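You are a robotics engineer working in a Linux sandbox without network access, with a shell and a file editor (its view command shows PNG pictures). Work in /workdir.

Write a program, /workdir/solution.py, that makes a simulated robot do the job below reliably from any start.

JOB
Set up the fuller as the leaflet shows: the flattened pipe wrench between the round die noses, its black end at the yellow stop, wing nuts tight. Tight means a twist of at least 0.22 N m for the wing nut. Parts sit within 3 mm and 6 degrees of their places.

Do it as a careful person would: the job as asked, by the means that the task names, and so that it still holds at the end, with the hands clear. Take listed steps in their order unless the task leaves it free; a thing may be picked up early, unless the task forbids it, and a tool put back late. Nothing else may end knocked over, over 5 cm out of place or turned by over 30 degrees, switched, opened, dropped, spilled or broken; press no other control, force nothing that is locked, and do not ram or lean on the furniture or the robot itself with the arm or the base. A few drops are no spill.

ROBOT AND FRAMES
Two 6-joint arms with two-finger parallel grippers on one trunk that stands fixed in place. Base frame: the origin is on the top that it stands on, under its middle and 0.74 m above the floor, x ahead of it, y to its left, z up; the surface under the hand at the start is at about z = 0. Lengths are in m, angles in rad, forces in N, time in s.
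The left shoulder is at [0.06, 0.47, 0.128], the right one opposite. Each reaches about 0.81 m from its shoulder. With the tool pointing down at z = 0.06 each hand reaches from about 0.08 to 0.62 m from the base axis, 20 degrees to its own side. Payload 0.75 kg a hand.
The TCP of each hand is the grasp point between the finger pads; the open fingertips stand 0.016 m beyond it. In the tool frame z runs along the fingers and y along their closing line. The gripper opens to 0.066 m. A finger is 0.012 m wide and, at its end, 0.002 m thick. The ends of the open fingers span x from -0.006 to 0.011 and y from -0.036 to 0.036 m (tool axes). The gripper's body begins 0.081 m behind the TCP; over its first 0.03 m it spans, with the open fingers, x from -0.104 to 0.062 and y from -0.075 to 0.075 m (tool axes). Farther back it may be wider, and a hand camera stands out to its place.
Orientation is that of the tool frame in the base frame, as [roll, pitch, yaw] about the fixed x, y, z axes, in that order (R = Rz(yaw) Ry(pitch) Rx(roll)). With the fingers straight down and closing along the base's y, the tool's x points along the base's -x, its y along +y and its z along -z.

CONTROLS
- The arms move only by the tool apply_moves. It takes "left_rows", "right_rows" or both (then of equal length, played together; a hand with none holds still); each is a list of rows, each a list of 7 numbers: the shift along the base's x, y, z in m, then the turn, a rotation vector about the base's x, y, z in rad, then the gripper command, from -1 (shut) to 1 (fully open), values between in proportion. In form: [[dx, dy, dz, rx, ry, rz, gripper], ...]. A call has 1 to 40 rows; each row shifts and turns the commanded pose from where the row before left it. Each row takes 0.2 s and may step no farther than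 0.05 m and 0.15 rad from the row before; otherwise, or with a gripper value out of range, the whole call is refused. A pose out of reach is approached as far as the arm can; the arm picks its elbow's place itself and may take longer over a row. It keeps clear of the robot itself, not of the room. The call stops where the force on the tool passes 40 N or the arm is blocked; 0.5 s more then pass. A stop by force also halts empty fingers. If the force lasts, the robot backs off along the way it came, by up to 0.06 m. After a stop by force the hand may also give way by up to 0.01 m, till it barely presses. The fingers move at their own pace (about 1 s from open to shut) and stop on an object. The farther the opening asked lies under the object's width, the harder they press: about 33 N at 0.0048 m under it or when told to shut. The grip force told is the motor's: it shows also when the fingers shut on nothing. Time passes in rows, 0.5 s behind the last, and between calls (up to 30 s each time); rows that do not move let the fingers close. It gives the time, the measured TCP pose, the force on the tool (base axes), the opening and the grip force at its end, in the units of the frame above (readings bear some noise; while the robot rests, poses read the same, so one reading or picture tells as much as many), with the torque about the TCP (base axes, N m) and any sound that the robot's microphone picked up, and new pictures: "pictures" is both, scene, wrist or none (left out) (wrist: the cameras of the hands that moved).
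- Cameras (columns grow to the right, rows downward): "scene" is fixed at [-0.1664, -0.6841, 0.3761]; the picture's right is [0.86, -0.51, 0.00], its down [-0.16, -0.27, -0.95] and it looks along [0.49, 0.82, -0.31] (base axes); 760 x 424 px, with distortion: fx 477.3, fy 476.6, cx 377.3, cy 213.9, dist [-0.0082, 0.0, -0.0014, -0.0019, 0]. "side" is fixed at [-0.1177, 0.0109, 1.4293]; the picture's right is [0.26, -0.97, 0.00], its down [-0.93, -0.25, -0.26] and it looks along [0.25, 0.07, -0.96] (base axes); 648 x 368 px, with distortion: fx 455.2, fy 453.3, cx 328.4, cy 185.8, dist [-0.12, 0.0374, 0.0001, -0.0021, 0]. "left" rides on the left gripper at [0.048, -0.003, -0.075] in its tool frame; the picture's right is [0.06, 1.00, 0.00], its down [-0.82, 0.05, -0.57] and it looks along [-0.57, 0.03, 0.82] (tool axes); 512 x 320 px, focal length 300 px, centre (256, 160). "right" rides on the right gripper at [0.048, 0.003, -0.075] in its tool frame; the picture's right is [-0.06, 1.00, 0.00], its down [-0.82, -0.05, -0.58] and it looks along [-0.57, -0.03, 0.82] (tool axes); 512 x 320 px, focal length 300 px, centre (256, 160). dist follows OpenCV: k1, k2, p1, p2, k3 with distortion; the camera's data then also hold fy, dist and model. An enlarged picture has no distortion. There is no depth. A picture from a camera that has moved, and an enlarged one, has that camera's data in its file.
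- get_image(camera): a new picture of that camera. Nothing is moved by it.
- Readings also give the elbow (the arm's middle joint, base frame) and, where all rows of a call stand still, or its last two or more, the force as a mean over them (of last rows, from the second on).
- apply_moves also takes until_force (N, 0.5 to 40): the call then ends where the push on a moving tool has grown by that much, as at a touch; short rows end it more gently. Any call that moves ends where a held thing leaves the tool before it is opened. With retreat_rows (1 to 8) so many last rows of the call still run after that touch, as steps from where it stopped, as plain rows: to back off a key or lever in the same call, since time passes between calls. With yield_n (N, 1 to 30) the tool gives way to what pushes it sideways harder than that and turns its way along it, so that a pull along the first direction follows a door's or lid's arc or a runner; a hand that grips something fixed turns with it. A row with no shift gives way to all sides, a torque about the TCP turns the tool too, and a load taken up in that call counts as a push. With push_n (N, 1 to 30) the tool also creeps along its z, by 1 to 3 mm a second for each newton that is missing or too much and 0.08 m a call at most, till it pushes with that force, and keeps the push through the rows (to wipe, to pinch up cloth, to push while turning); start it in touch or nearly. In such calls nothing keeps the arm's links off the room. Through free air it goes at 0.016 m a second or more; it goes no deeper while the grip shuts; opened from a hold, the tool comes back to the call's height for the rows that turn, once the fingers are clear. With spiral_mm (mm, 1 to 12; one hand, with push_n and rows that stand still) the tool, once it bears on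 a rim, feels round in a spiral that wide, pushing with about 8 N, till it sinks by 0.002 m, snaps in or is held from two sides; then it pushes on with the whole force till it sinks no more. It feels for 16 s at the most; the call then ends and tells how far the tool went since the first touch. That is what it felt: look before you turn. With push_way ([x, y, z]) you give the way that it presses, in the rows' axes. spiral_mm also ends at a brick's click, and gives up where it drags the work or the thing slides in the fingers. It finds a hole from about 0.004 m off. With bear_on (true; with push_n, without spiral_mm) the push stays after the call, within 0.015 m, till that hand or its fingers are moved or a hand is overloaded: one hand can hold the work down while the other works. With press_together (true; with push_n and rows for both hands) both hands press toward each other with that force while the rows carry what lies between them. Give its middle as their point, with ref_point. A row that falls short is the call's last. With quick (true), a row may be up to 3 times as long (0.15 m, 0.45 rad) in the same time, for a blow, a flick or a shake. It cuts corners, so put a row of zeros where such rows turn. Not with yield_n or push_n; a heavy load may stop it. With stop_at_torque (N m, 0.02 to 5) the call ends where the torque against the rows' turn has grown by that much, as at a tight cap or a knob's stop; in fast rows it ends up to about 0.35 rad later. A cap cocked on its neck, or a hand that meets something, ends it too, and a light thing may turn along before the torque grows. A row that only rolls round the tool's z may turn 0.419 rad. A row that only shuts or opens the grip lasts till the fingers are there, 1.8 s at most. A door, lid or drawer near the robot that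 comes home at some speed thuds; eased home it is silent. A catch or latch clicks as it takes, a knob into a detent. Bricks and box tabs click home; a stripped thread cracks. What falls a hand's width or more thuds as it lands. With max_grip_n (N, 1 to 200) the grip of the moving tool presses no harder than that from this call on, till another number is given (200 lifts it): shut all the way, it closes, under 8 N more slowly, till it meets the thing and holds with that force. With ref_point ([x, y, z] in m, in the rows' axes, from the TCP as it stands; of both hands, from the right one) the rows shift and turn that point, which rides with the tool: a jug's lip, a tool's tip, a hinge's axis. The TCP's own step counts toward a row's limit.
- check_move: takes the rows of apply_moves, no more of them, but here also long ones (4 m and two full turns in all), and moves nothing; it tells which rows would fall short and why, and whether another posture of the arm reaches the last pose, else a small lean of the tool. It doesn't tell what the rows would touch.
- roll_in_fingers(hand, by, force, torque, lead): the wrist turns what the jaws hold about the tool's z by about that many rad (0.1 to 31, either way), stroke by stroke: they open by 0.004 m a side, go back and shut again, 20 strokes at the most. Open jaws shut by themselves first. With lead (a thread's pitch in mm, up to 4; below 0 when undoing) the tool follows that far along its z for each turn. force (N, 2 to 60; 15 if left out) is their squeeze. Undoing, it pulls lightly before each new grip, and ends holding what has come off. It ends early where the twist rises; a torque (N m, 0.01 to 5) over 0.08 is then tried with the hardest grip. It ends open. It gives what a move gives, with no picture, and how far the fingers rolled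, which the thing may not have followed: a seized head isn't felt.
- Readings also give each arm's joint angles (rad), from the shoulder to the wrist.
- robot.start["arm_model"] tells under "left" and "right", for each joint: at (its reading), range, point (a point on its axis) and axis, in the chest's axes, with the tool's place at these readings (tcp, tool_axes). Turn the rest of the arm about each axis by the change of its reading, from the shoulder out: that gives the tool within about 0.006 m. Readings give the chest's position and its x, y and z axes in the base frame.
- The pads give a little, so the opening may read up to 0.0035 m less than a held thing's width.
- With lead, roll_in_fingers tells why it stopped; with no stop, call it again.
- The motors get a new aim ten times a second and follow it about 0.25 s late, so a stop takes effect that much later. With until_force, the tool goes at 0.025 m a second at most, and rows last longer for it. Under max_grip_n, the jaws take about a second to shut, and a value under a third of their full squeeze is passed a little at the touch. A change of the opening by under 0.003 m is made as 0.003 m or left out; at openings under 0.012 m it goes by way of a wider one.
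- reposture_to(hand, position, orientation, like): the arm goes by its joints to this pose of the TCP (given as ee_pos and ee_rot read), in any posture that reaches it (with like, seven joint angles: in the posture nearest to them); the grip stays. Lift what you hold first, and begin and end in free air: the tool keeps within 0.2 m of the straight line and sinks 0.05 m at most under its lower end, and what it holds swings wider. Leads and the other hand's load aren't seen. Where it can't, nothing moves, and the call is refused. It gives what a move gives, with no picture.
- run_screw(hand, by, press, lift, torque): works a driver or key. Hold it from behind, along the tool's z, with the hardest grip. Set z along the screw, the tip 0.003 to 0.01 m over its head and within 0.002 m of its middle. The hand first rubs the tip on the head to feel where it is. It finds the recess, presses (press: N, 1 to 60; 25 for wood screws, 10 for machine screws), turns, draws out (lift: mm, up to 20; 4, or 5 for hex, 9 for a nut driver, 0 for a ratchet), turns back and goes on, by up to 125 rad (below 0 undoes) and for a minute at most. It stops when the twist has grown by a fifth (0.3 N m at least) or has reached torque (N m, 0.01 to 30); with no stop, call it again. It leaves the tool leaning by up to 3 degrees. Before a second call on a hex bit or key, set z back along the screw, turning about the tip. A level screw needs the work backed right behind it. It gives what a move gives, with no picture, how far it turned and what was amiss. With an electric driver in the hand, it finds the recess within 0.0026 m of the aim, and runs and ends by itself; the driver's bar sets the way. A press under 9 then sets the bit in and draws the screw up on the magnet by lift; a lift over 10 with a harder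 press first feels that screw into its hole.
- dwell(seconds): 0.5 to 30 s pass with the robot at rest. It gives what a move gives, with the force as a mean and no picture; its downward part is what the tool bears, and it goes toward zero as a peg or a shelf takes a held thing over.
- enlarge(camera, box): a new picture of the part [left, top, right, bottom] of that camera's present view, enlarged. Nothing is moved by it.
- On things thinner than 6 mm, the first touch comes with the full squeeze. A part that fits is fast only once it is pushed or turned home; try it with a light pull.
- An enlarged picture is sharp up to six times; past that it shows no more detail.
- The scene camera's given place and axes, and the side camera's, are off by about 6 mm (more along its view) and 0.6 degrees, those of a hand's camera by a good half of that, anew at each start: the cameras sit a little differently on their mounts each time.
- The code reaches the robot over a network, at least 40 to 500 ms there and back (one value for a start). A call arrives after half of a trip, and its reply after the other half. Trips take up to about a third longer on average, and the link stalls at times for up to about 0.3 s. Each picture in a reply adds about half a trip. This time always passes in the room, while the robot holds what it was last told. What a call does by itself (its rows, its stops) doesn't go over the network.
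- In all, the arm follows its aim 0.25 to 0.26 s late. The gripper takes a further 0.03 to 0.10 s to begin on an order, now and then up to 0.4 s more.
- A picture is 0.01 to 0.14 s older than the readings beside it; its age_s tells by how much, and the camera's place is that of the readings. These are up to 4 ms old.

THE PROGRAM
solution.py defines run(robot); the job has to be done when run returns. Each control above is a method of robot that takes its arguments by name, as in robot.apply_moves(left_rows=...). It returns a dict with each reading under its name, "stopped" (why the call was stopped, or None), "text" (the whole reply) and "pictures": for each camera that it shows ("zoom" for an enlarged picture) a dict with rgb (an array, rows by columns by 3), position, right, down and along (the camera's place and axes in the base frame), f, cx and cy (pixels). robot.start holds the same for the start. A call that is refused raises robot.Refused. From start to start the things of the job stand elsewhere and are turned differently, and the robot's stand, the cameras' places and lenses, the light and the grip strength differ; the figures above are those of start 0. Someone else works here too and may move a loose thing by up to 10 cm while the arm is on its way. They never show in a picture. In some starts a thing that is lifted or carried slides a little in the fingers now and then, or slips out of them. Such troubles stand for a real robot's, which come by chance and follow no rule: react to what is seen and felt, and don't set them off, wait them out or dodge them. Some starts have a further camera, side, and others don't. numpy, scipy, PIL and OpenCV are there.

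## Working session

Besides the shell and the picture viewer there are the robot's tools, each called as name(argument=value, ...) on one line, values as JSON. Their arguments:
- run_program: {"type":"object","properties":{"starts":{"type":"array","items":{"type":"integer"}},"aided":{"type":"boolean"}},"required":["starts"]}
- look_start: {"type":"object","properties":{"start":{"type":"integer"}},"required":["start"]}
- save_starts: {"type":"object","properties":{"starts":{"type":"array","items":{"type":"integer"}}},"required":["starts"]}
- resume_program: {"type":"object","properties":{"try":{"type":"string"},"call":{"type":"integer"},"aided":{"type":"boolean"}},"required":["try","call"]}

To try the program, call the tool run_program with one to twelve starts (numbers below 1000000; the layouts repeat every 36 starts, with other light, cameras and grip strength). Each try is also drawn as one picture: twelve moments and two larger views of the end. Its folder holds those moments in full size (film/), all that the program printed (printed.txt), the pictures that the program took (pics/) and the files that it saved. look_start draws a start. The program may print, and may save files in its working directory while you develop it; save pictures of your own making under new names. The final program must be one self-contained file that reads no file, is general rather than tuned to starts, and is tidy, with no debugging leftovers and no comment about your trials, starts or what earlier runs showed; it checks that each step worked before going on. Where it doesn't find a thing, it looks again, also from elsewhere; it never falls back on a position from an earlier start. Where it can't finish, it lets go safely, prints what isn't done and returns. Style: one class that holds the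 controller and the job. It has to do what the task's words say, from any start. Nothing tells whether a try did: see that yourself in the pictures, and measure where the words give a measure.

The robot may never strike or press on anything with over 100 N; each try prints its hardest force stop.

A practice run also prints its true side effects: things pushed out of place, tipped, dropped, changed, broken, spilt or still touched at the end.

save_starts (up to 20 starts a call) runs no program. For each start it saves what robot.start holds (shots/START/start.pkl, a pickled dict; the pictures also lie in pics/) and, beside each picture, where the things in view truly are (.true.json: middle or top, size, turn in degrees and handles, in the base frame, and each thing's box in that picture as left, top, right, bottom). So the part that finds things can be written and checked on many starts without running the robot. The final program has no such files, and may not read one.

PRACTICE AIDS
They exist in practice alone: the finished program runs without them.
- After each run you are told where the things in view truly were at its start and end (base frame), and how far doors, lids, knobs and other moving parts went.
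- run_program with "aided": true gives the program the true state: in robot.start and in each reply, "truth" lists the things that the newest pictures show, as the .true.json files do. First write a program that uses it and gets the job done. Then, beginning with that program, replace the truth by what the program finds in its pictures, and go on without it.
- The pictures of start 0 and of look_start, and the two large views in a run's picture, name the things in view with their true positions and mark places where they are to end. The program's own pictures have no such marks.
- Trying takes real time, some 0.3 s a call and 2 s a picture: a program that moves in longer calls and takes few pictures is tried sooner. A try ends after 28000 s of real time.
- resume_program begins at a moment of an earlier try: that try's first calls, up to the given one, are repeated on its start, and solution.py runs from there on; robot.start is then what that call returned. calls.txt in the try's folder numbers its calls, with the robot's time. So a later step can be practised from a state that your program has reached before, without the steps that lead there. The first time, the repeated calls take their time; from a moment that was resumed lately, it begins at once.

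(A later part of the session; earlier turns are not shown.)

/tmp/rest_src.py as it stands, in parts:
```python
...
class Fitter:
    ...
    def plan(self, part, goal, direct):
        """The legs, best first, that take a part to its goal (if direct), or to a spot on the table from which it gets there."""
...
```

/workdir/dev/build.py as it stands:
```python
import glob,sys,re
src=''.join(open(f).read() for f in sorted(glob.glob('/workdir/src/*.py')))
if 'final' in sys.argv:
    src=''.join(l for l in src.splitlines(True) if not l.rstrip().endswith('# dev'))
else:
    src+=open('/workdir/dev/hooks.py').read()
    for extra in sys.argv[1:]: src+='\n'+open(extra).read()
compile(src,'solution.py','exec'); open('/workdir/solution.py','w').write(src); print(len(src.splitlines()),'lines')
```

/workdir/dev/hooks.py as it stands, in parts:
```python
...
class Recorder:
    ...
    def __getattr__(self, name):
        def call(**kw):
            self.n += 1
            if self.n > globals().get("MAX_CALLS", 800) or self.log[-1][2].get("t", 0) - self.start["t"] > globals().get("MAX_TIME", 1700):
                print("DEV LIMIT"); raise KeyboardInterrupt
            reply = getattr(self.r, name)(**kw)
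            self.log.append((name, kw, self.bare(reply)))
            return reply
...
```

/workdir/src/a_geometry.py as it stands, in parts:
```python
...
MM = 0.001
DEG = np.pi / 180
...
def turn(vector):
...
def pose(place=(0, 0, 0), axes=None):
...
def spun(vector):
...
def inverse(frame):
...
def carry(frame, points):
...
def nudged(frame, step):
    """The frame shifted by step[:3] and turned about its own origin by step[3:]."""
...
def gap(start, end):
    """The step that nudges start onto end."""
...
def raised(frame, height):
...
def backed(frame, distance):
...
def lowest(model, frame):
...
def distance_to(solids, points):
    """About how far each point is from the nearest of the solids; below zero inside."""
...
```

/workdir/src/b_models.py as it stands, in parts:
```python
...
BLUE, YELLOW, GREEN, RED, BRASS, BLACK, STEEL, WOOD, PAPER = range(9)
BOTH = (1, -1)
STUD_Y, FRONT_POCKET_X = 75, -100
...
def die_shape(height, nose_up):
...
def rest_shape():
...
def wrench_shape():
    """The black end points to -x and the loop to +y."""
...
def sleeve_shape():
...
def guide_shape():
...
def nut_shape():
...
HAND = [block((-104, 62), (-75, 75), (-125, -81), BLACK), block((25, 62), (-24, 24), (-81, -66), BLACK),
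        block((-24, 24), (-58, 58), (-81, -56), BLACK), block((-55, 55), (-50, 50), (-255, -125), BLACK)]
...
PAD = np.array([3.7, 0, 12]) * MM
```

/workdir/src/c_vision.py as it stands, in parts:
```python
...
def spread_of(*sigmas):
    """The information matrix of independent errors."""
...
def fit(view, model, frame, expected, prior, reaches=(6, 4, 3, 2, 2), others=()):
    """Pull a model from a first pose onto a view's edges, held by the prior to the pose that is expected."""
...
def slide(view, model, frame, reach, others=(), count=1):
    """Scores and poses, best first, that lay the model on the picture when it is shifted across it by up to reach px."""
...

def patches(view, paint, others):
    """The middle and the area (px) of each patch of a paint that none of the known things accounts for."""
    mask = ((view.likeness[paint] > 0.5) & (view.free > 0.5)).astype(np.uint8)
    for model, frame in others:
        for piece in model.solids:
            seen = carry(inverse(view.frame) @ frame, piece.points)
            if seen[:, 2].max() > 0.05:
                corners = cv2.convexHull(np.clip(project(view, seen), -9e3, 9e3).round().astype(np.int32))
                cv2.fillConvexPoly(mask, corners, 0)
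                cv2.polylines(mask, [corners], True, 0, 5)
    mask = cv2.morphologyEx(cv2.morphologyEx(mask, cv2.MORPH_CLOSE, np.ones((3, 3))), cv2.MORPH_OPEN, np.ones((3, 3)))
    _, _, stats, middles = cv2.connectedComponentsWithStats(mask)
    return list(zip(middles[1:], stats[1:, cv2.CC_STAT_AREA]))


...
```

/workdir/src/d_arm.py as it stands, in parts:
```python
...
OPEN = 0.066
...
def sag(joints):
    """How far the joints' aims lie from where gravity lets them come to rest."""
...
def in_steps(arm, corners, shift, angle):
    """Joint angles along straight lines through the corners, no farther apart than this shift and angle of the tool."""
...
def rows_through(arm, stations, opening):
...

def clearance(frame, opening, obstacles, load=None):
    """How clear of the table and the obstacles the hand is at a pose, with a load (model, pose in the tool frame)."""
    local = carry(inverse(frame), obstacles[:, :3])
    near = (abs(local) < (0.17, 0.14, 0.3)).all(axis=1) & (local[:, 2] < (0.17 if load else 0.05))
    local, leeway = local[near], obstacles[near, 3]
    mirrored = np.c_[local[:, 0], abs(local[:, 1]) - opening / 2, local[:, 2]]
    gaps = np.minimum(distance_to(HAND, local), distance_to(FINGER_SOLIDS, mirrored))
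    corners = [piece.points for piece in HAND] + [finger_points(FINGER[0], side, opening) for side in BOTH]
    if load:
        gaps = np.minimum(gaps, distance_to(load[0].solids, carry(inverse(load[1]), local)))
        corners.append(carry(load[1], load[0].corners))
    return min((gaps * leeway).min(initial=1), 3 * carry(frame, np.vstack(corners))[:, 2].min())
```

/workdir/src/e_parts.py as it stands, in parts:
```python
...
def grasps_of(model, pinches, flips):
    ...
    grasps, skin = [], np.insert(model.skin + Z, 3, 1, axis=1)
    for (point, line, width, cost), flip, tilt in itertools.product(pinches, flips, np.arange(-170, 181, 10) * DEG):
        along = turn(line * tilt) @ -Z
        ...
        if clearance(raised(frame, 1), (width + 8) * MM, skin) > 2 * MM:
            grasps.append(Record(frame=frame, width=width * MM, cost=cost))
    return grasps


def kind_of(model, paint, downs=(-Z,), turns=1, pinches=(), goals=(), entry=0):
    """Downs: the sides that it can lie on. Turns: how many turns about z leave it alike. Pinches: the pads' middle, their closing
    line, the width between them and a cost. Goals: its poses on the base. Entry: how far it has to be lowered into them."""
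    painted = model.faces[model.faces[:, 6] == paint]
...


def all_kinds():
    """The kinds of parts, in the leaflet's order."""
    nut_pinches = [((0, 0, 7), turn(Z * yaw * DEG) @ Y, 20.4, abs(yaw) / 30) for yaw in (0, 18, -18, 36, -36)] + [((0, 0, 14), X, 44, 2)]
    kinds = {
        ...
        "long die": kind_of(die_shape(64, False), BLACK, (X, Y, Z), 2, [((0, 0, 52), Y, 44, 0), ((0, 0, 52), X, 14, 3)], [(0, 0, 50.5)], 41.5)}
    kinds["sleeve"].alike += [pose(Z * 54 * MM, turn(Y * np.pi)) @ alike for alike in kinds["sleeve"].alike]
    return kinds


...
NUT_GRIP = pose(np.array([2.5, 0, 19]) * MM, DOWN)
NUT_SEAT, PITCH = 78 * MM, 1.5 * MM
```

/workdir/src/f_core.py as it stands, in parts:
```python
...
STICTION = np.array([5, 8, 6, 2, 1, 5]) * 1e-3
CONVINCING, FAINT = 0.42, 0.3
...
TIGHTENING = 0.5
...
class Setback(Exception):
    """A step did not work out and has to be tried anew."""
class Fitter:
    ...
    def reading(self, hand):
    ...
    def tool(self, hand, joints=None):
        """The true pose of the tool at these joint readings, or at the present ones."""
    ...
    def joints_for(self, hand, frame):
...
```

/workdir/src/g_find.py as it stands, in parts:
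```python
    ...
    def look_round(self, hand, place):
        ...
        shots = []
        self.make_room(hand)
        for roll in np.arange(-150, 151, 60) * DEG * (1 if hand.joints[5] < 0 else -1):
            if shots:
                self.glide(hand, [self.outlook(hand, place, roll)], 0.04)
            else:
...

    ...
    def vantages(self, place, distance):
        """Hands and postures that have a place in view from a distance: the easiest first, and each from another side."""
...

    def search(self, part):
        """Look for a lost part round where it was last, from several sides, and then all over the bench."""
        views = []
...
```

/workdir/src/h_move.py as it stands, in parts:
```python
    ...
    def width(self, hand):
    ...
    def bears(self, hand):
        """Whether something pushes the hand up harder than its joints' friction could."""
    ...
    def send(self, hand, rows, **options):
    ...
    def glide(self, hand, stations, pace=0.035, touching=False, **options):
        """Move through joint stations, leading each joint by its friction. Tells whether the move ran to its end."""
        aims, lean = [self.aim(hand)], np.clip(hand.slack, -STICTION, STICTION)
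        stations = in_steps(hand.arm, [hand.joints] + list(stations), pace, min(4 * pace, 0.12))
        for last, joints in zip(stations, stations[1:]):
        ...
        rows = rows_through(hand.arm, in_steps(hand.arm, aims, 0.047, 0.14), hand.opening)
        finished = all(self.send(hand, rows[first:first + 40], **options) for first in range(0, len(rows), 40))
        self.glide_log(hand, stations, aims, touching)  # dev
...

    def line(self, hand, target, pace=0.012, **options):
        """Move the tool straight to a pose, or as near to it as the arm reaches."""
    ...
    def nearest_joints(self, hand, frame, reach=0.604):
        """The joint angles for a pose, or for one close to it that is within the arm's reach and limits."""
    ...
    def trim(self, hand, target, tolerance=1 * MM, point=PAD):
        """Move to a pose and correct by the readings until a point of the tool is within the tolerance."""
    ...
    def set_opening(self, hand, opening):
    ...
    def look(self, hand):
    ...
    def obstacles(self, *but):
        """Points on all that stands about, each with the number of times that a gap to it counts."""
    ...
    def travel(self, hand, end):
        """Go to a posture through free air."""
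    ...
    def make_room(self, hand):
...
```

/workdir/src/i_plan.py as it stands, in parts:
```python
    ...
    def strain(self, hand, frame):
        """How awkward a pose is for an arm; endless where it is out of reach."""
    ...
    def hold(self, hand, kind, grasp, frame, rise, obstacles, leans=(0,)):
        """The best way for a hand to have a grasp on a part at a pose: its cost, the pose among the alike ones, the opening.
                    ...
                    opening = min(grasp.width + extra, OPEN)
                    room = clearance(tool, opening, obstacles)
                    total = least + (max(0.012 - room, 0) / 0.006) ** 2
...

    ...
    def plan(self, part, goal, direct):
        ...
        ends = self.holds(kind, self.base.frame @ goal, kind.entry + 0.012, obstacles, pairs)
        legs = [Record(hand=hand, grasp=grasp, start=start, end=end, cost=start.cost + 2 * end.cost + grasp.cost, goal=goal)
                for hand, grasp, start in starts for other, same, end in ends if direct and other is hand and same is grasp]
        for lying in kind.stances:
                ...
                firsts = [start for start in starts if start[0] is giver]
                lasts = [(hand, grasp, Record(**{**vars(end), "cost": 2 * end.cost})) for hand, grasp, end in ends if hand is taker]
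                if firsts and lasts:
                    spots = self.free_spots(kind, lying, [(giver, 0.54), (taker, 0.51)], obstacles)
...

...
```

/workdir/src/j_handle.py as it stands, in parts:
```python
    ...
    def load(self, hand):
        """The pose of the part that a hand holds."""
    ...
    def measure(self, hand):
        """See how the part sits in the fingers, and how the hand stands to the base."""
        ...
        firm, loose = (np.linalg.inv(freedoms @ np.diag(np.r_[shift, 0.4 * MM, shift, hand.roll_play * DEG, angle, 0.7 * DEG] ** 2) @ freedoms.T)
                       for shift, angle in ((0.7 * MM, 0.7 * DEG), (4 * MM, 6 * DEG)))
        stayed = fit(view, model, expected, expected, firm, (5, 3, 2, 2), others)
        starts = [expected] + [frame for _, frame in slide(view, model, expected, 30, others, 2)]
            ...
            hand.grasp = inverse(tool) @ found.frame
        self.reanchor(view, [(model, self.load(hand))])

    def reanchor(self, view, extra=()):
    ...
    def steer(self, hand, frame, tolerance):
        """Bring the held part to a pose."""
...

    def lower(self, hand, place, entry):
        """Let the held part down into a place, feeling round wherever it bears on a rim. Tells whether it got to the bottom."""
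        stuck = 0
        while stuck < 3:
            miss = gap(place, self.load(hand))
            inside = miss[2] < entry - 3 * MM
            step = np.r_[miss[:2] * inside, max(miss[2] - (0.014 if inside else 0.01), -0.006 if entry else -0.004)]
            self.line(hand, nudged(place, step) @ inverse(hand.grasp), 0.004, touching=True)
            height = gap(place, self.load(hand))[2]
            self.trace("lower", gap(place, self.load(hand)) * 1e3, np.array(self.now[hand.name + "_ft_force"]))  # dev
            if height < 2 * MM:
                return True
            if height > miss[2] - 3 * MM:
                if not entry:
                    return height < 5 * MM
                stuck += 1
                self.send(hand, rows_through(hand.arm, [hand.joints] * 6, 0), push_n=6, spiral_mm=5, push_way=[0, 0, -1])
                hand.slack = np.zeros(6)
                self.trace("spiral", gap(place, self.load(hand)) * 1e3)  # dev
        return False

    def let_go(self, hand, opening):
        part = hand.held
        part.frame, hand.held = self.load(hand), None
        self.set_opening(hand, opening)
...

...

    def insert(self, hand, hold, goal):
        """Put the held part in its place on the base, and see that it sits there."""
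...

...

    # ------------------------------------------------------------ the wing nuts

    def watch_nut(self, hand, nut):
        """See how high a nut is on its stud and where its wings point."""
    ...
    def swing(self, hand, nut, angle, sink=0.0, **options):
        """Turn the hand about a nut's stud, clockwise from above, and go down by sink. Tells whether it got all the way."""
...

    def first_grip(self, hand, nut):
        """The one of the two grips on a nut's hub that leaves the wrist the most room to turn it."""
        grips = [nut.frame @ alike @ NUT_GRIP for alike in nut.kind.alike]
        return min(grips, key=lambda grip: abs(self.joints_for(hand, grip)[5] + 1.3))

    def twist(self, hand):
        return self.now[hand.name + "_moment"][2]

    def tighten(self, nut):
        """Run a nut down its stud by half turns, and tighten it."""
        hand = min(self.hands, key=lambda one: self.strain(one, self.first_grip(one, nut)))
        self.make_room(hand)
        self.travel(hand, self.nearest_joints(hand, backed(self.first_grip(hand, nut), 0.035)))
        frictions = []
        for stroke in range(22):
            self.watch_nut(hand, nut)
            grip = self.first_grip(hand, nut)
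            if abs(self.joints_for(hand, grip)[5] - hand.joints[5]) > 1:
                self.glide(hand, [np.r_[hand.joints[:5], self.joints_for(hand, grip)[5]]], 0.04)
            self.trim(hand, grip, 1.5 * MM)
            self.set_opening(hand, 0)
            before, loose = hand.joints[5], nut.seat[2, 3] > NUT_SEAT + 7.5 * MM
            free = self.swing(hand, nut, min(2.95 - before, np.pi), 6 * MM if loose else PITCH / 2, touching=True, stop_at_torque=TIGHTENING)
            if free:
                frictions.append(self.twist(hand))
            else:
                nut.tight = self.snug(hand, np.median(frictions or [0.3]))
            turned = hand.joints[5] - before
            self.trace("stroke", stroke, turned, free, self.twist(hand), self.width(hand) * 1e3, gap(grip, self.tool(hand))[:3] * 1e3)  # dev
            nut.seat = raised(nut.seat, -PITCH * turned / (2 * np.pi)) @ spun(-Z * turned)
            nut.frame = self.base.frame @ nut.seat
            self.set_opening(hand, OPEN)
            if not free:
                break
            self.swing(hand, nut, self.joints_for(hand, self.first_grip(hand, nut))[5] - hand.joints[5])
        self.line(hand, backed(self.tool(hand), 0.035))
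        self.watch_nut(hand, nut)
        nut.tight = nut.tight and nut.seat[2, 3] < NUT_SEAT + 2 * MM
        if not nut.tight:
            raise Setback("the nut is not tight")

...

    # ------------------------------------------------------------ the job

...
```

```bash
cd /workdir && cp -r src /tmp/src_bak2 && python3 - <<'E'
def sub(p, a, b, n=1):
    s=open(p).read(); assert s.count(a)>=1, (p,a[:60]); open(p,'w').write(s.replace(a,b) if n==0 else s.replace(a,b,n))
def between(p, a, b, new):
    s=open(p).read(); i=s.index(a); j=s.index(b,i); open(p,'w').write(s[:i]+new+s[j:])

# clearance with the fingers' sweep
between('src/d_arm.py','def clearance(','    gaps = np.minimum(distance_to(HAND','''def clearance(frame, opening, obstacles, load=None, shut=None):
    """How clear of the table and the obstacles the hand is at a pose, with a load (model, pose in the tool frame),
    or with its fingers anywhere between shut and this opening."""
    local = carry(inverse(frame), obstacles[:, :3])
    near = (abs(local) < (0.17, 0.14, 0.3)).all(axis=1) & (local[:, 2] < (0.17 if load else 0.05))
    local, leeway = local[near], obstacles[near, 3]
    nearest_half = np.clip(abs(local[:, 1]) - 5.3 * MM + 0.27 * local[:, 2], (shut or opening) / 2, opening / 2)
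    mirrored = np.c_[local[:, 0], abs(local[:, 1]) - nearest_half, local[:, 2]]
''')
sub('src/i_plan.py','room = clearance(tool, opening, obstacles)','room = clearance(tool, opening, obstacles, shut=grasp.width)')

# grasps: a cost for carrying and one for fitting
sub('src/e_parts.py','for (point, line, width, cost), flip, tilt','for (point, line, width, cost, fitting), flip, tilt')
sub('src/e_parts.py','width=width * MM, cost=cost))','width=width * MM, cost=cost, fitting=fitting))')
sub('src/e_parts.py','''line, the width between them and a cost. Goals: its poses on the base. Entry: how far it has to be lowered into them."""''',
 '''line, the width between them, and a cost for carrying and one for fitting it so. Goals: its poses on the base. Entry: how far it
    has to be lowered into them."""''')
between('src/e_parts.py','    nut_pinches =','    kinds["sleeve"].alike','''    nut_pinches = [((0, 0, 7), turn(Z * yaw * DEG) @ Y, 20.4, abs(yaw) / 30, 0) for yaw in (0, 18, -18, 36, -36)] + [((0, 0, 14), X, 44, 1, 2)]
    wrench_pinches = [((21.5, 0, 7), Y, 24, 0.5, 0), ((33, 0, 7), Y, 24, 0, 0), ((50.5, 0, 7), Y, 24, 3, 1)]
    kinds = {
        "short die": kind_of(die_shape(34, True), BLACK, (-Z, X, Y), 2, [((0, 0, 21), Y, 44, 0, 0), ((0, 0, 21), X, 14, 0.5, 6)], [(0, 0, 12)], 12.2),
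        "stock rest": kind_of(rest_shape(), GREEN, (-Z, (1, 0, 0.16), (0, 1, -0.19), Z), 2, [((0, 0, 31), Y, 42, 0, 0), ((0, 0, 27), X, 14, 0, 6)],
                              [(FRONT_POCKET_X, 0, 12)], 12.2),
        "wrench": kind_of(wrench_shape(), RED, (-Z, Z, -Y), 1, wrench_pinches, [(-62.5, 0, 46, 180)], 14.7),
        "sleeve": kind_of(sleeve_shape(), STEEL, (-Z, X), 24, [((0, 0, 40), Y, 22, 0, 0)], [(0, side * STUD_Y, 12) for side in BOTH], 80.3),
        "guide": kind_of(guide_shape(), BLUE, (-Z, Z, X), 2, [((0, 0, 19), Y, 55.6, 0, 0), ((0, 0, 19), X, 25.6, 0, 2.5)], [(0, 0, 66)], 26.3),
        "wing nut": kind_of(nut_shape(), BRASS, (-Z, (0, 12.3, 8), Z), 2, nut_pinches, [(0, side * STUD_Y, 87) for side in BOTH], 5.8),
        "long die": kind_of(die_shape(64, False), BLACK, (X, Y, Z), 2, [((0, 0, 53), Y, 44, 0, 0), ((0, 0, 53), X, 14, 0.5, 4)], [(0, 0, 50.5)], 41.5)}
''')
sub('src/i_plan.py','''        legs = [Record(hand=hand, grasp=grasp, start=start, end=end, cost=start.cost + 2 * end.cost + grasp.cost, goal=goal)
''','''        for _, grasp, end in ends:
            end.cost = 2 * end.cost + grasp.fitting
        legs = [Record(hand=hand, grasp=grasp, start=start, end=end, cost=start.cost + end.cost + grasp.cost, goal=goal)
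''')
sub('src/i_plan.py','''                lasts = [(hand, grasp, Record(**{**vars(end), "cost": 2 * end.cost})) for hand, grasp, end in ends if hand is taker]
''','''                lasts = [end for end in ends if end[0] is taker]
''')

# quick rows for the wrist's swings
between('src/h_move.py','        stations = in_steps(hand.arm, [hand.joints] + list(stations)','        finished = all(','''        angle = 0.33 if options.get("quick") else min(4 * pace, 0.12)
        stations = in_steps(hand.arm, [hand.joints] + list(stations), pace, angle)
        for last, joints in zip(stations, stations[1:]):
            lean = np.clip(lean + 6 * (joints - last), -STICTION, STICTION)
            aims.append(joints + sag(joints) + lean)
        rows = rows_through(hand.arm, in_steps(hand.arm, aims, 0.047, max(angle + 0.02, 0.14)), hand.opening)
''')

# a shared way to check a pose
sub('src/c_vision.py','def patches(view','''def refit(view, model, expected, firm, loose, others, guesses=()):
    """The model fitted where it is expected under the firm prior; or round there under the loose one, if that fits clearly better."""
    stayed = fit(view, model, expected, expected, firm, (5, 3, 2, 2), others)
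    starts = [expected, *guesses] + [frame for _, frame in slide(view, model, expected, 30, others, 2)]
    moved = max((fit(view, model, start, expected, loose, (12, 8, 5, 3, 2, 2), others) for start in starts), key=lambda one: one.support)
    stayed.note = moved.note = "%.2f %.2f%s" % (stayed.support, moved.support, " SLID" * bool(moved.support > stayed.support + 0.08))  # dev
    return moved if moved.support > stayed.support + 0.08 else stayed


def patches(view''')
p='src/j_handle.py'
between(p,'        stayed = fit(view, model, expected','        self.reanchor(view, [(model','''        pivoted = [tool @ pose(PAD) @ spun(Y * angle * DEG) @ pose(-PAD) @ hand.grasp for angle in (6, -6, 13, -13, 22, -22)]
        found = refit(view, model, expected, firm, loose, others, pivoted)
        self.snap(view, "held %s %s" % (hand.held.name, found.note), model, found.frame, others, found.support, gap(inverse(tool) @ expected, inverse(tool) @ found.frame))  # dev
        if found.support > 0.25:
            hand.grasp = inverse(tool) @ found.frame
''')
sub(p,'(4 * MM, 6 * DEG)))','(4 * MM, 10 * DEG)))')
between(p,'    def lower(self','    def let_go(','''    def lower(self, hand, place, entry):
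        """Let the held part down into a place, feeling round where it bears on a rim. Tells whether it got to the bottom."""
        stuck = 0
        while stuck < 3:
            miss = gap(place, self.load(hand))
            inside = miss[2] < entry - 3 * MM
            step = np.r_[miss[:2] * inside, max(miss[2] - (0.014 if inside else 0.009), -0.005 if entry else -0.003)]
            self.line(hand, nudged(place, step) @ inverse(hand.grasp), 0.004, touching=True)
            height = gap(place, self.load(hand))[2]
            self.trace("lower", gap(place, self.load(hand)) * 1e3, np.array(self.now[hand.name + "_ft_force"]))  # dev
            if height < (2 * MM if self.bears(hand) else 3 * MM):
                return True
            if height > miss[2] - 2 * MM or self.bears(hand) and height > step[2] + 4 * MM:
                if height < 7 * MM and entry > 0.01 or not entry:
                    return False
                stuck += 1
                self.send(hand, rows_through(hand.arm, [hand.joints] * 6, 0), push_n=6, spiral_mm=5, push_way=[0, 0, -1])
                hand.slack = np.zeros(6)
                self.trace("spiral", gap(place, self.load(hand)) * 1e3)  # dev
                if gap(place, self.load(hand))[2] > height - 2 * MM:
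                    return False
        return False

''')
between(p,'    def insert(self','    # ------------------------------------------------------------ the wing nuts','''    def hover(self, hand, seat, step, tolerance):
        """Look, and bring the held part to where this step (in the base's axes) takes it from its seat."""
        self.measure(hand)
        self.trace("hover", gap(self.base.frame @ seat, self.load(hand)) * 1e3)  # dev
        if clearance(self.base.frame @ seat @ inverse(hand.grasp), hand.pinch, self.obstacles()) < -2 * MM:
            raise Setback("it has shifted in the fingers")
        self.steer(hand, self.base.frame @ nudged(seat, step), tolerance)

    def feed(self, hand, seat):
        """Put the held part down into its pocket or over its studs."""
        entry = hand.held.kind.entry
        for attempt in range(4):
            for height in (0.01, 0.004):
                self.hover(hand, seat, Z * (entry + height), 1.2 * MM)
            if self.lower(hand, self.base.frame @ seat, entry):
                return
            self.trace("RETRY")  # dev
            self.line(hand, raised(self.tool(hand), entry + 0.016 - gap(self.base.frame @ seat, self.load(hand))[2]), 0.006)
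        raise Setback("it does not go in")

    def lay(self, hand, seat):
        """Lay the wrench into the rest: short of the stop and nose first, then down and up against the stop."""
        for short, height, dip, tolerance in ((4, 23, 0, 2), (3.3, 11.5, 2.5, 1.2), (1.3, 4.5, 1, 0.8)):
            self.hover(hand, seat, np.array([-short * MM, 0, height * MM, 0, dip * DEG, 0]), tolerance * MM)
        self.line(hand, self.base.frame @ nudged(seat, np.array([1.5, 0, -2.5]) * MM) @ inverse(hand.grasp), 0.003, touching=True)

    def insert(self, hand, hold, goal):
        """Put the held part in its place on the base, and see that it sits there."""
        part, seat = hand.held, inverse(self.base.frame) @ hold.frame
        self.travel(hand, self.nearest_joints(hand, raised(hold.frame, part.kind.entry + 0.02) @ inverse(hand.grasp), 0.603))
        (self.lay if part.name == "wrench" else self.feed)(hand, seat)
        self.trace("seated", gap(self.base.frame @ seat, self.load(hand)) * 1e3)  # dev
        self.let_go(hand, hold.opening)
        part.goal, part.seat, part.frame, part.leeway = goal, seat, self.base.frame @ seat, 3
        self.inspect(part, self.look(hand))

    def inspect(self, part, view):
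        """See that a part sits at its seat, if need be from a second side. Where it does not, it counts as loose again."""
        for hand, joints in itertools.chain([(None, None)], itertools.islice(self.vantages(carry(part.frame, part.model.middle), 0.2), 2)):
            if hand:
                view = self.look_from(hand, joints)
            self.reanchor(view)
            others = self.others(part)
            play = ([2 * MM] * 2, 0.5 * MM, [0.5 * DEG] * 2, 2 * DEG) if part.name == "wrench" else ([0.4 * MM] * 2, 2 * MM, [1 * DEG] * 3)
            found = refit(view, part.model, part.frame, spread_of(*play), spread_of([3 * MM] * 3, [5 * DEG] * 3), others, [raised(part.frame, 5 * MM)])
            offset = abs(carry(found.frame, part.model.corners) - carry(part.frame, part.model.corners)).max()
            self.snap(view, "SITS %s %s off %.1f" % (part.name, found.note, offset * 1e3), part.model, found.frame, others, found.support, gap(part.frame, found.frame))  # dev
            if found.support > FAINT and offset < (3 * MM if part.name == "wrench" else 2.3 * MM):
                return
        part.last, part.goal, part.seat, part.leeway, part.tight = part.frame, None, None, 1, False
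        part.frame, part.floor = found.frame if found.support > FAINT else None, lowest(part.model, found.frame)
        raise Setback("it does not sit in its place")

''')
between(p,'    def first_grip(self','    # ------------------------------------------------------------ the job','''    def first_grip(self, hand, nut):
        """The one of the two grips on a nut's hub that leaves the wrist the most room to turn it."""
        grips = [nut.frame @ alike @ NUT_GRIP for alike in nut.kind.alike]
        return min(grips, key=lambda grip: abs(self.wound(hand, self.joints_for(hand, grip)) + 1.3))

    def wound(self, hand, joints=None):
        """How far the wrist is rolled, clockwise from above."""
        return -hand.side * (hand.joints if joints is None else joints)[5]

    def twist(self, hand):
        return self.now[hand.name + "_moment"][2]

    def tighten(self, nut):
        """Run a nut down its stud by half turns, and tighten it."""
        hand = min(self.hands, key=lambda one: self.strain(one, self.first_grip(one, nut)))
        self.make_room(hand)
        self.travel(hand, self.nearest_joints(hand, backed(self.first_grip(hand, nut), 0.035)))
        frictions, heights = [], []
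        while len(heights) < 5 or len(heights) < 20 and heights[-1] < heights[-5] - PITCH / 2:
            self.watch_nut(hand, nut)
            heights.append(nut.seat[2, 3] - NUT_SEAT)
            grip = self.first_grip(hand, nut)
            if abs(self.joints_for(hand, grip)[5] - hand.joints[5]) > 1:
                self.glide(hand, [np.r_[hand.joints[:5], self.joints_for(hand, grip)[5]]], 0.04)
            self.trim(hand, grip, 2 * MM)
            self.set_opening(hand, 0)
            before = self.wound(hand)
            free = self.swing(hand, nut, min(2.95 - before, np.pi), 6 * MM if heights[-1] > 7.5 * MM else PITCH / 2,
                              touching=True, stop_at_torque=TIGHTENING, quick=bool(2.2 * MM < heights[-1] < 7.5 * MM))
            if free:
                frictions.append(self.twist(hand))
            else:
                nut.tight = self.snug(hand, np.median(frictions or [0.3]))
            turned = self.wound(hand) - before
            self.trace("stroke", len(heights), turned, free, self.twist(hand), self.width(hand) * 1e3, gap(grip, self.tool(hand))[:3] * 1e3)  # dev
            nut.seat = raised(nut.seat, -PITCH * turned / (2 * np.pi)) @ spun(-Z * turned)
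            nut.frame = self.base.frame @ nut.seat
            self.set_opening(hand, OPEN)
            if not free:
                break
            self.swing(hand, nut, self.wound(hand, self.joints_for(hand, self.first_grip(hand, nut))) - self.wound(hand), quick=True)
        self.line(hand, backed(self.tool(hand), 0.035))
        self.watch_nut(hand, nut)
        nut.tight = nut.tight and nut.seat[2, 3] < NUT_SEAT + 2 * MM
        if not nut.tight:
            raise Setback("the nut is not tight")

    def snug(self, hand, friction):
        """Turn on in small steps until the wrist bears the full twist, then ease off. Tells whether it did."""
        for step in range(12):
            self.trace("snug", self.twist(hand), friction, hand.joints[5])  # dev
            if self.twist(hand) > friction + TIGHTENING or self.wound(hand) > hand.arm.limits[5, 1]:
                break
            self.send(hand, [[0, 0, 0, *(0.04 * self.reading(hand)[:3, 2]).tolist(), -1]])
        tight = self.twist(hand) > friction + TIGHTENING
        self.send(hand, [[0, 0, 0, *(-0.12 * self.reading(hand)[:3, 2]).tolist(), -1]])
        return tight

''')
sub('src/g_find.py','''    def search(self, part):''','''    def look_from(self, hand, joints):
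        self.make_room(hand)
        self.travel(hand, joints)
        return self.look(hand)

    def search(self, part):''')
sub('src/g_find.py','''                self.make_room(hand)
                self.travel(hand, joints)
                views.append(self.look(hand))
''','''                views.append(self.look_from(hand, joints))
''')
E
cat dev/t_plan.py; python3 - <<'E'
import pickle
s=pickle.load(open('/workdir/shots/0/start.pkl','rb')); print(s['arm_model']['left']['range'], s['arm_model']['right']['range']); print(s['arm_model']['left']['axis'], s['arm_model']['right']['axis'])
E
```

```text
exec(open('/workdir/dev/v.py').read())
import json
NM={'guide':'guide','stock rest':'rest','wrench':'wrench','sleeve':'sleeve','wing nut':'nut','short die':'short','long die':'long'}
def truth_of(s):
    T={}
    for f in glob.glob(f'/workdir/shots/{s}/pics/*.true.json'):
        d=json.load(open(f)); d=d if isinstance(d,list) else d.get('things',d.get('truth'))
        for t in d: T[(t['name'],round(t['centre'][0],2),round(t['centre'][1],2))]=t
    return truth_frames({'truth':list(T.values())})
F0=None
for s in sys.argv[1:]:
    st=pickle.load(open(f'/workdir/shots/{s}/start.pkl','rb')); F=Fitter(Record(start=st)); TR=truth_of(s); t0=time.time()
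    used=set()
    for p in F.parts:
        for i,(n,T) in enumerate(TR):
            if n==NM[p.name] and i not in used: p.frame=T; used.add(i); break
    D=dict(TR)
    if 'short' not in D and 'long' in D: D['short']=pose(D['long'][:3,3]+[-.07,.08,0]); D['rack']=pose(D['long'][:3,3]*[1,1,0]+[-.035,.04,0])
    if 'rack' not in D: print(s,'no rack'); continue
    F.rack.frame=D['rack']; F.base.frame=pose(D['short'][:3,3]*[1,1,0]+[.031,.28,0]); F.leaflet.frame=D.get('leaflet')
    for p in F.parts:
        if p.name in RACK_SLOTS: p.frame=F.rack.frame@RACK_SLOTS[p.name]
    out=[]
    for name,kind in F.kinds.items():
        goals=list(kind.goals); parts=[p for p in F.parts if p.name==name and p.frame is not None]
        if len(parts)<len(goals): out.append(name[:5]+':unseen')
        n=0
        while parts and n<6:
            n+=1
            L=[(legs[0],p,i) for p in parts for i,g in enumerate(goals) for legs in [F.plan(p,g)] if legs]
            if not L: out.append(name[:5]+':NONE'); break
            leg,p,i=min(L,key=lambda x:x[0].cost); p.frame=leg.end.frame
            tl=np.degrees(np.arccos(-(leg.start.frame@leg.grasp.frame)[2,2].clip(-1,1)))
            if leg.cost>(2.5 if leg.goal is not None else 7): out.append('%s:%s%s%.0f/%.0f(%.1f)'%(name[:5]+(' lean%d'%leg.start.lean if leg.start.lean else ''),leg.hand.name[0],'>' if leg.goal is not None else '~',tl,leg.grasp.width*1e3,leg.cost))
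            if leg.goal is not None: goals.pop(i); parts=[q for q in parts if q is not p]; p.leeway=3
    print(s,'%.0fs'%(time.time()-t0),' '.join(out),flush=True)
[[-3.05433, 3.05433], [-1.81514, 1.22173], [0.0, 0.0], [0.03491, 3.10669], [-3.05433, 3.05433], [-1.8326, 2.19911], [-3.05433, 3.05433]] [[-3.05433, 3.05433], [-1.81514, 1.22173], [0.0, 0.0], [0.03491, 3.10669], [-3.05433, 3.05433], [-1.8326, 2.19911], [-3.05433, 3.05433]]
[[0.0, 0.0, -1.0], [0.7816, 0.6238, 0.0], [0.0, 0.0, 0.0], [0.7816, 0.6238, 0.0], [-0.6167, 0.7726, -0.1508], [0.7816, 0.6237, -0.0007], [0.0149, -0.0175, 0.9997]] [[0.0, 0.0, 1.0], [-0.795, 0.6066, 0.0], [0.0, 0.0, 0.0], [-0.795, 0.6066, 0.0], [0.5802, 0.7603, 0.2922], [-0.7953, 0.6062, 0.0017], [-0.0158, -0.018, -0.9997]]
```

```bash
cd /workdir && ls shots | tr '\n' ' '; cat dev/v.py | head -20; python3 - <<'E'
s=open('/workdir/dev/t_plan.py').read()
s=s.replace("L=[(legs[0],p,i) for p in parts for i,g in enumerate(goals) for legs in [F.plan(p,g)] if legs]","L=[(leg,p,i) for p in parts for i,g in enumerate(goals) for leg in F.plan(p,g,True)]")
s=s.replace("if leg.cost>(2.5 if leg.goal is not None else 7):","if leg.cost>(2.5 if leg.goal is not None else 0):")
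open('/workdir/dev/t_plan.py','w').write(s)
E
python3 dev/build.py; (python3 dev/t_plan.py $(seq 0 17) > /tmp/p1.txt 2>&1 &) ; timeout 500 python3 dev/t_plan.py $(seq 18 35) > /tmp/p2.txt 2>&1; sleep 20; cat /tmp/p1.txt /tmp/p2.txt
```

```text
0 1 10 11 12 13 14 15 16 17 18 19 2 20 21 22 23 24 25 26 27 28 29 3 30 31 32 33 34 35 4 5 6 7 8 9 import sys,time; sys.path.insert(0,'/workdir/dev')
from util import *
for f in('a_geometry','b_models','c_vision'): exec(compile(open(f'/workdir/src/{f}.py').read(),f,'exec'))
def tool_of(r,h): return pose(r[h+'_ee_pos'],Rotation.from_euler('xyz',r[h+'_ee_rot']).as_matrix())
def hand_pics(L,h): return [(tag,r,r['pictures'][h] if h in r['pictures'] else r['pictures']['zoom']) for tag,r in L[1:] if h in r.get('pictures',{}) or ('zoom' in r.get('pictures',{}) and r.get('hand')==h and tag[0]=='Z')]
def draw(view,items,sc=1,others=()):
    im=np.clip(255*(np.clip(view.rgb,0,9)*np.array([.72,.6,.44]))**0.8,0,255).astype(np.uint8); im=cv2.resize(im,None,fx=sc,fy=sc,interpolation=cv2.INTER_CUBIC)
    for m,T in items:
        for u in (outline(view,m,T,others).pixels+.5)*sc-.5: cv2.circle(im,(int(u[0]*16),int(u[1]*16)),8,(255,0,255),-1,cv2.LINE_AA,4)
    return im
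def setup(L,h):
    P=[x for x in hand_pics(L,h) if x[2]['f']<301 and x[1][h+'_width']>0.064]
    m0=inverse(tool_of(P[0][1],h))@camera_of(P[0][2]); m=fit_mount([p for _,_,p in P[:6]],m0,0.066)
    px=np.vstack([p['rgb'][:90:3,::3].reshape(-1,3) for _,_,p in P[:9]]).astype(float); k=(px[:,0]>px[:,2]*1.08)
    return m0,m,table_colour([p for _,_,p in P[:9]])
_src=''.join(open(f).read() for f in sorted(glob.glob('/workdir/src/[d-y]*.py'))); open('/tmp/rest_src.py','w').write(_src); exec(compile(_src,'/tmp/rest_src.py','exec'))
def truth_frames(st):
    out=[]
    for t in st['truth']:
        n=t['name']; k={'die guide':('guide',90),'stock rest':('rest',90),'flattened pipe wrench':('wrench',-90),'spacer sleeve':('sleeve',0),'wing nut':('nut',0),'short round-nosed die':('short',90),'long round-nosed die':('long',90),'leaflet':('leaflet',90)}.get(n)
1640 lines
0 44s short:r~0/44(4.6) wing :r~20/20(5.8) long :r>40/14(7.3)
1 26s wrenc:l>10/24(3.7) wing :r>20/20(3.4)
2 29s stock:r>20/42(4.6) wrenc:l>0/24(3.9) wing :r>30/20(10.1)
3 28s wrenc lean12:l~0/24(10.8) sleev:NONE
4 35s wrenc:l~20/24(7.1) wing :l>30/20(3.1)
5 31s stock:l~20/14(4.7) wrenc:l>0/24(2.5) wing :r>20/20(4.2)
6 28s 
7 30s wrenc:l>0/24(3.9)
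8 34s short:r>30/44(2.9) wrenc lean-12:l>30/24(13.8) wing :l>30/20(3.5) long :r>40/44(5.8)
9 26s 
10 44s wing :r>30/44(5.6) long :r>20/14(5.3)
11 28s wrenc:l>10/24(8.2)
12 28s wrenc:l>10/24(5.6) wing :r>20/20(2.9) wing :r>30/44(5.2)
13 24s sleev:r>30/22(2.8)
14 32s short:r>30/44(2.9) wing :l>30/20(3.2) long :r>40/44(5.8)
15 33s short:r>30/44(2.9) wing :l>20/44(3.9) long :r>40/44(5.7)
18 23s stock:l~40/14(6.4) wrenc:l>20/24(5.7) sleev:r>50/22(6.2)
19 29s wing :r>30/20(3.6)
20 28s wing :r>30/20(3.7)
21 21s guide:l>30/26(4.1) wing :r>20/20(3.3)
22 35s wing :l>40/20(3.5)
23 37s wing :r>40/20(3.9) wing :r>30/44(5.6) long :r>20/14(5.3)
24 31s wing :r>30/44(5.3)
25 39s sleev:NONE wing :r>30/44(4.6)
26 32s wing :r>30/44(4.7)
27 50s wrenc:l>0/24(8.5) wing :r>20/20(11.0)
28 35s wrenc:l>20/24(4.7) wing :r>30/20(3.7)
29 31s wing :l>40/20(3.8)
30 43s guide:l>50/26(7.4) wing :r>30/44(5.6) long :r>20/14(5.3)
31 29s wing :r>40/20(4.2)
```

```bash
cd /workdir && sed -i 's/"MAX_TIME", 1700/"MAX_TIME", 1500/' dev/hooks.py && python3 dev/build.py
```

```text
1640 lines
```

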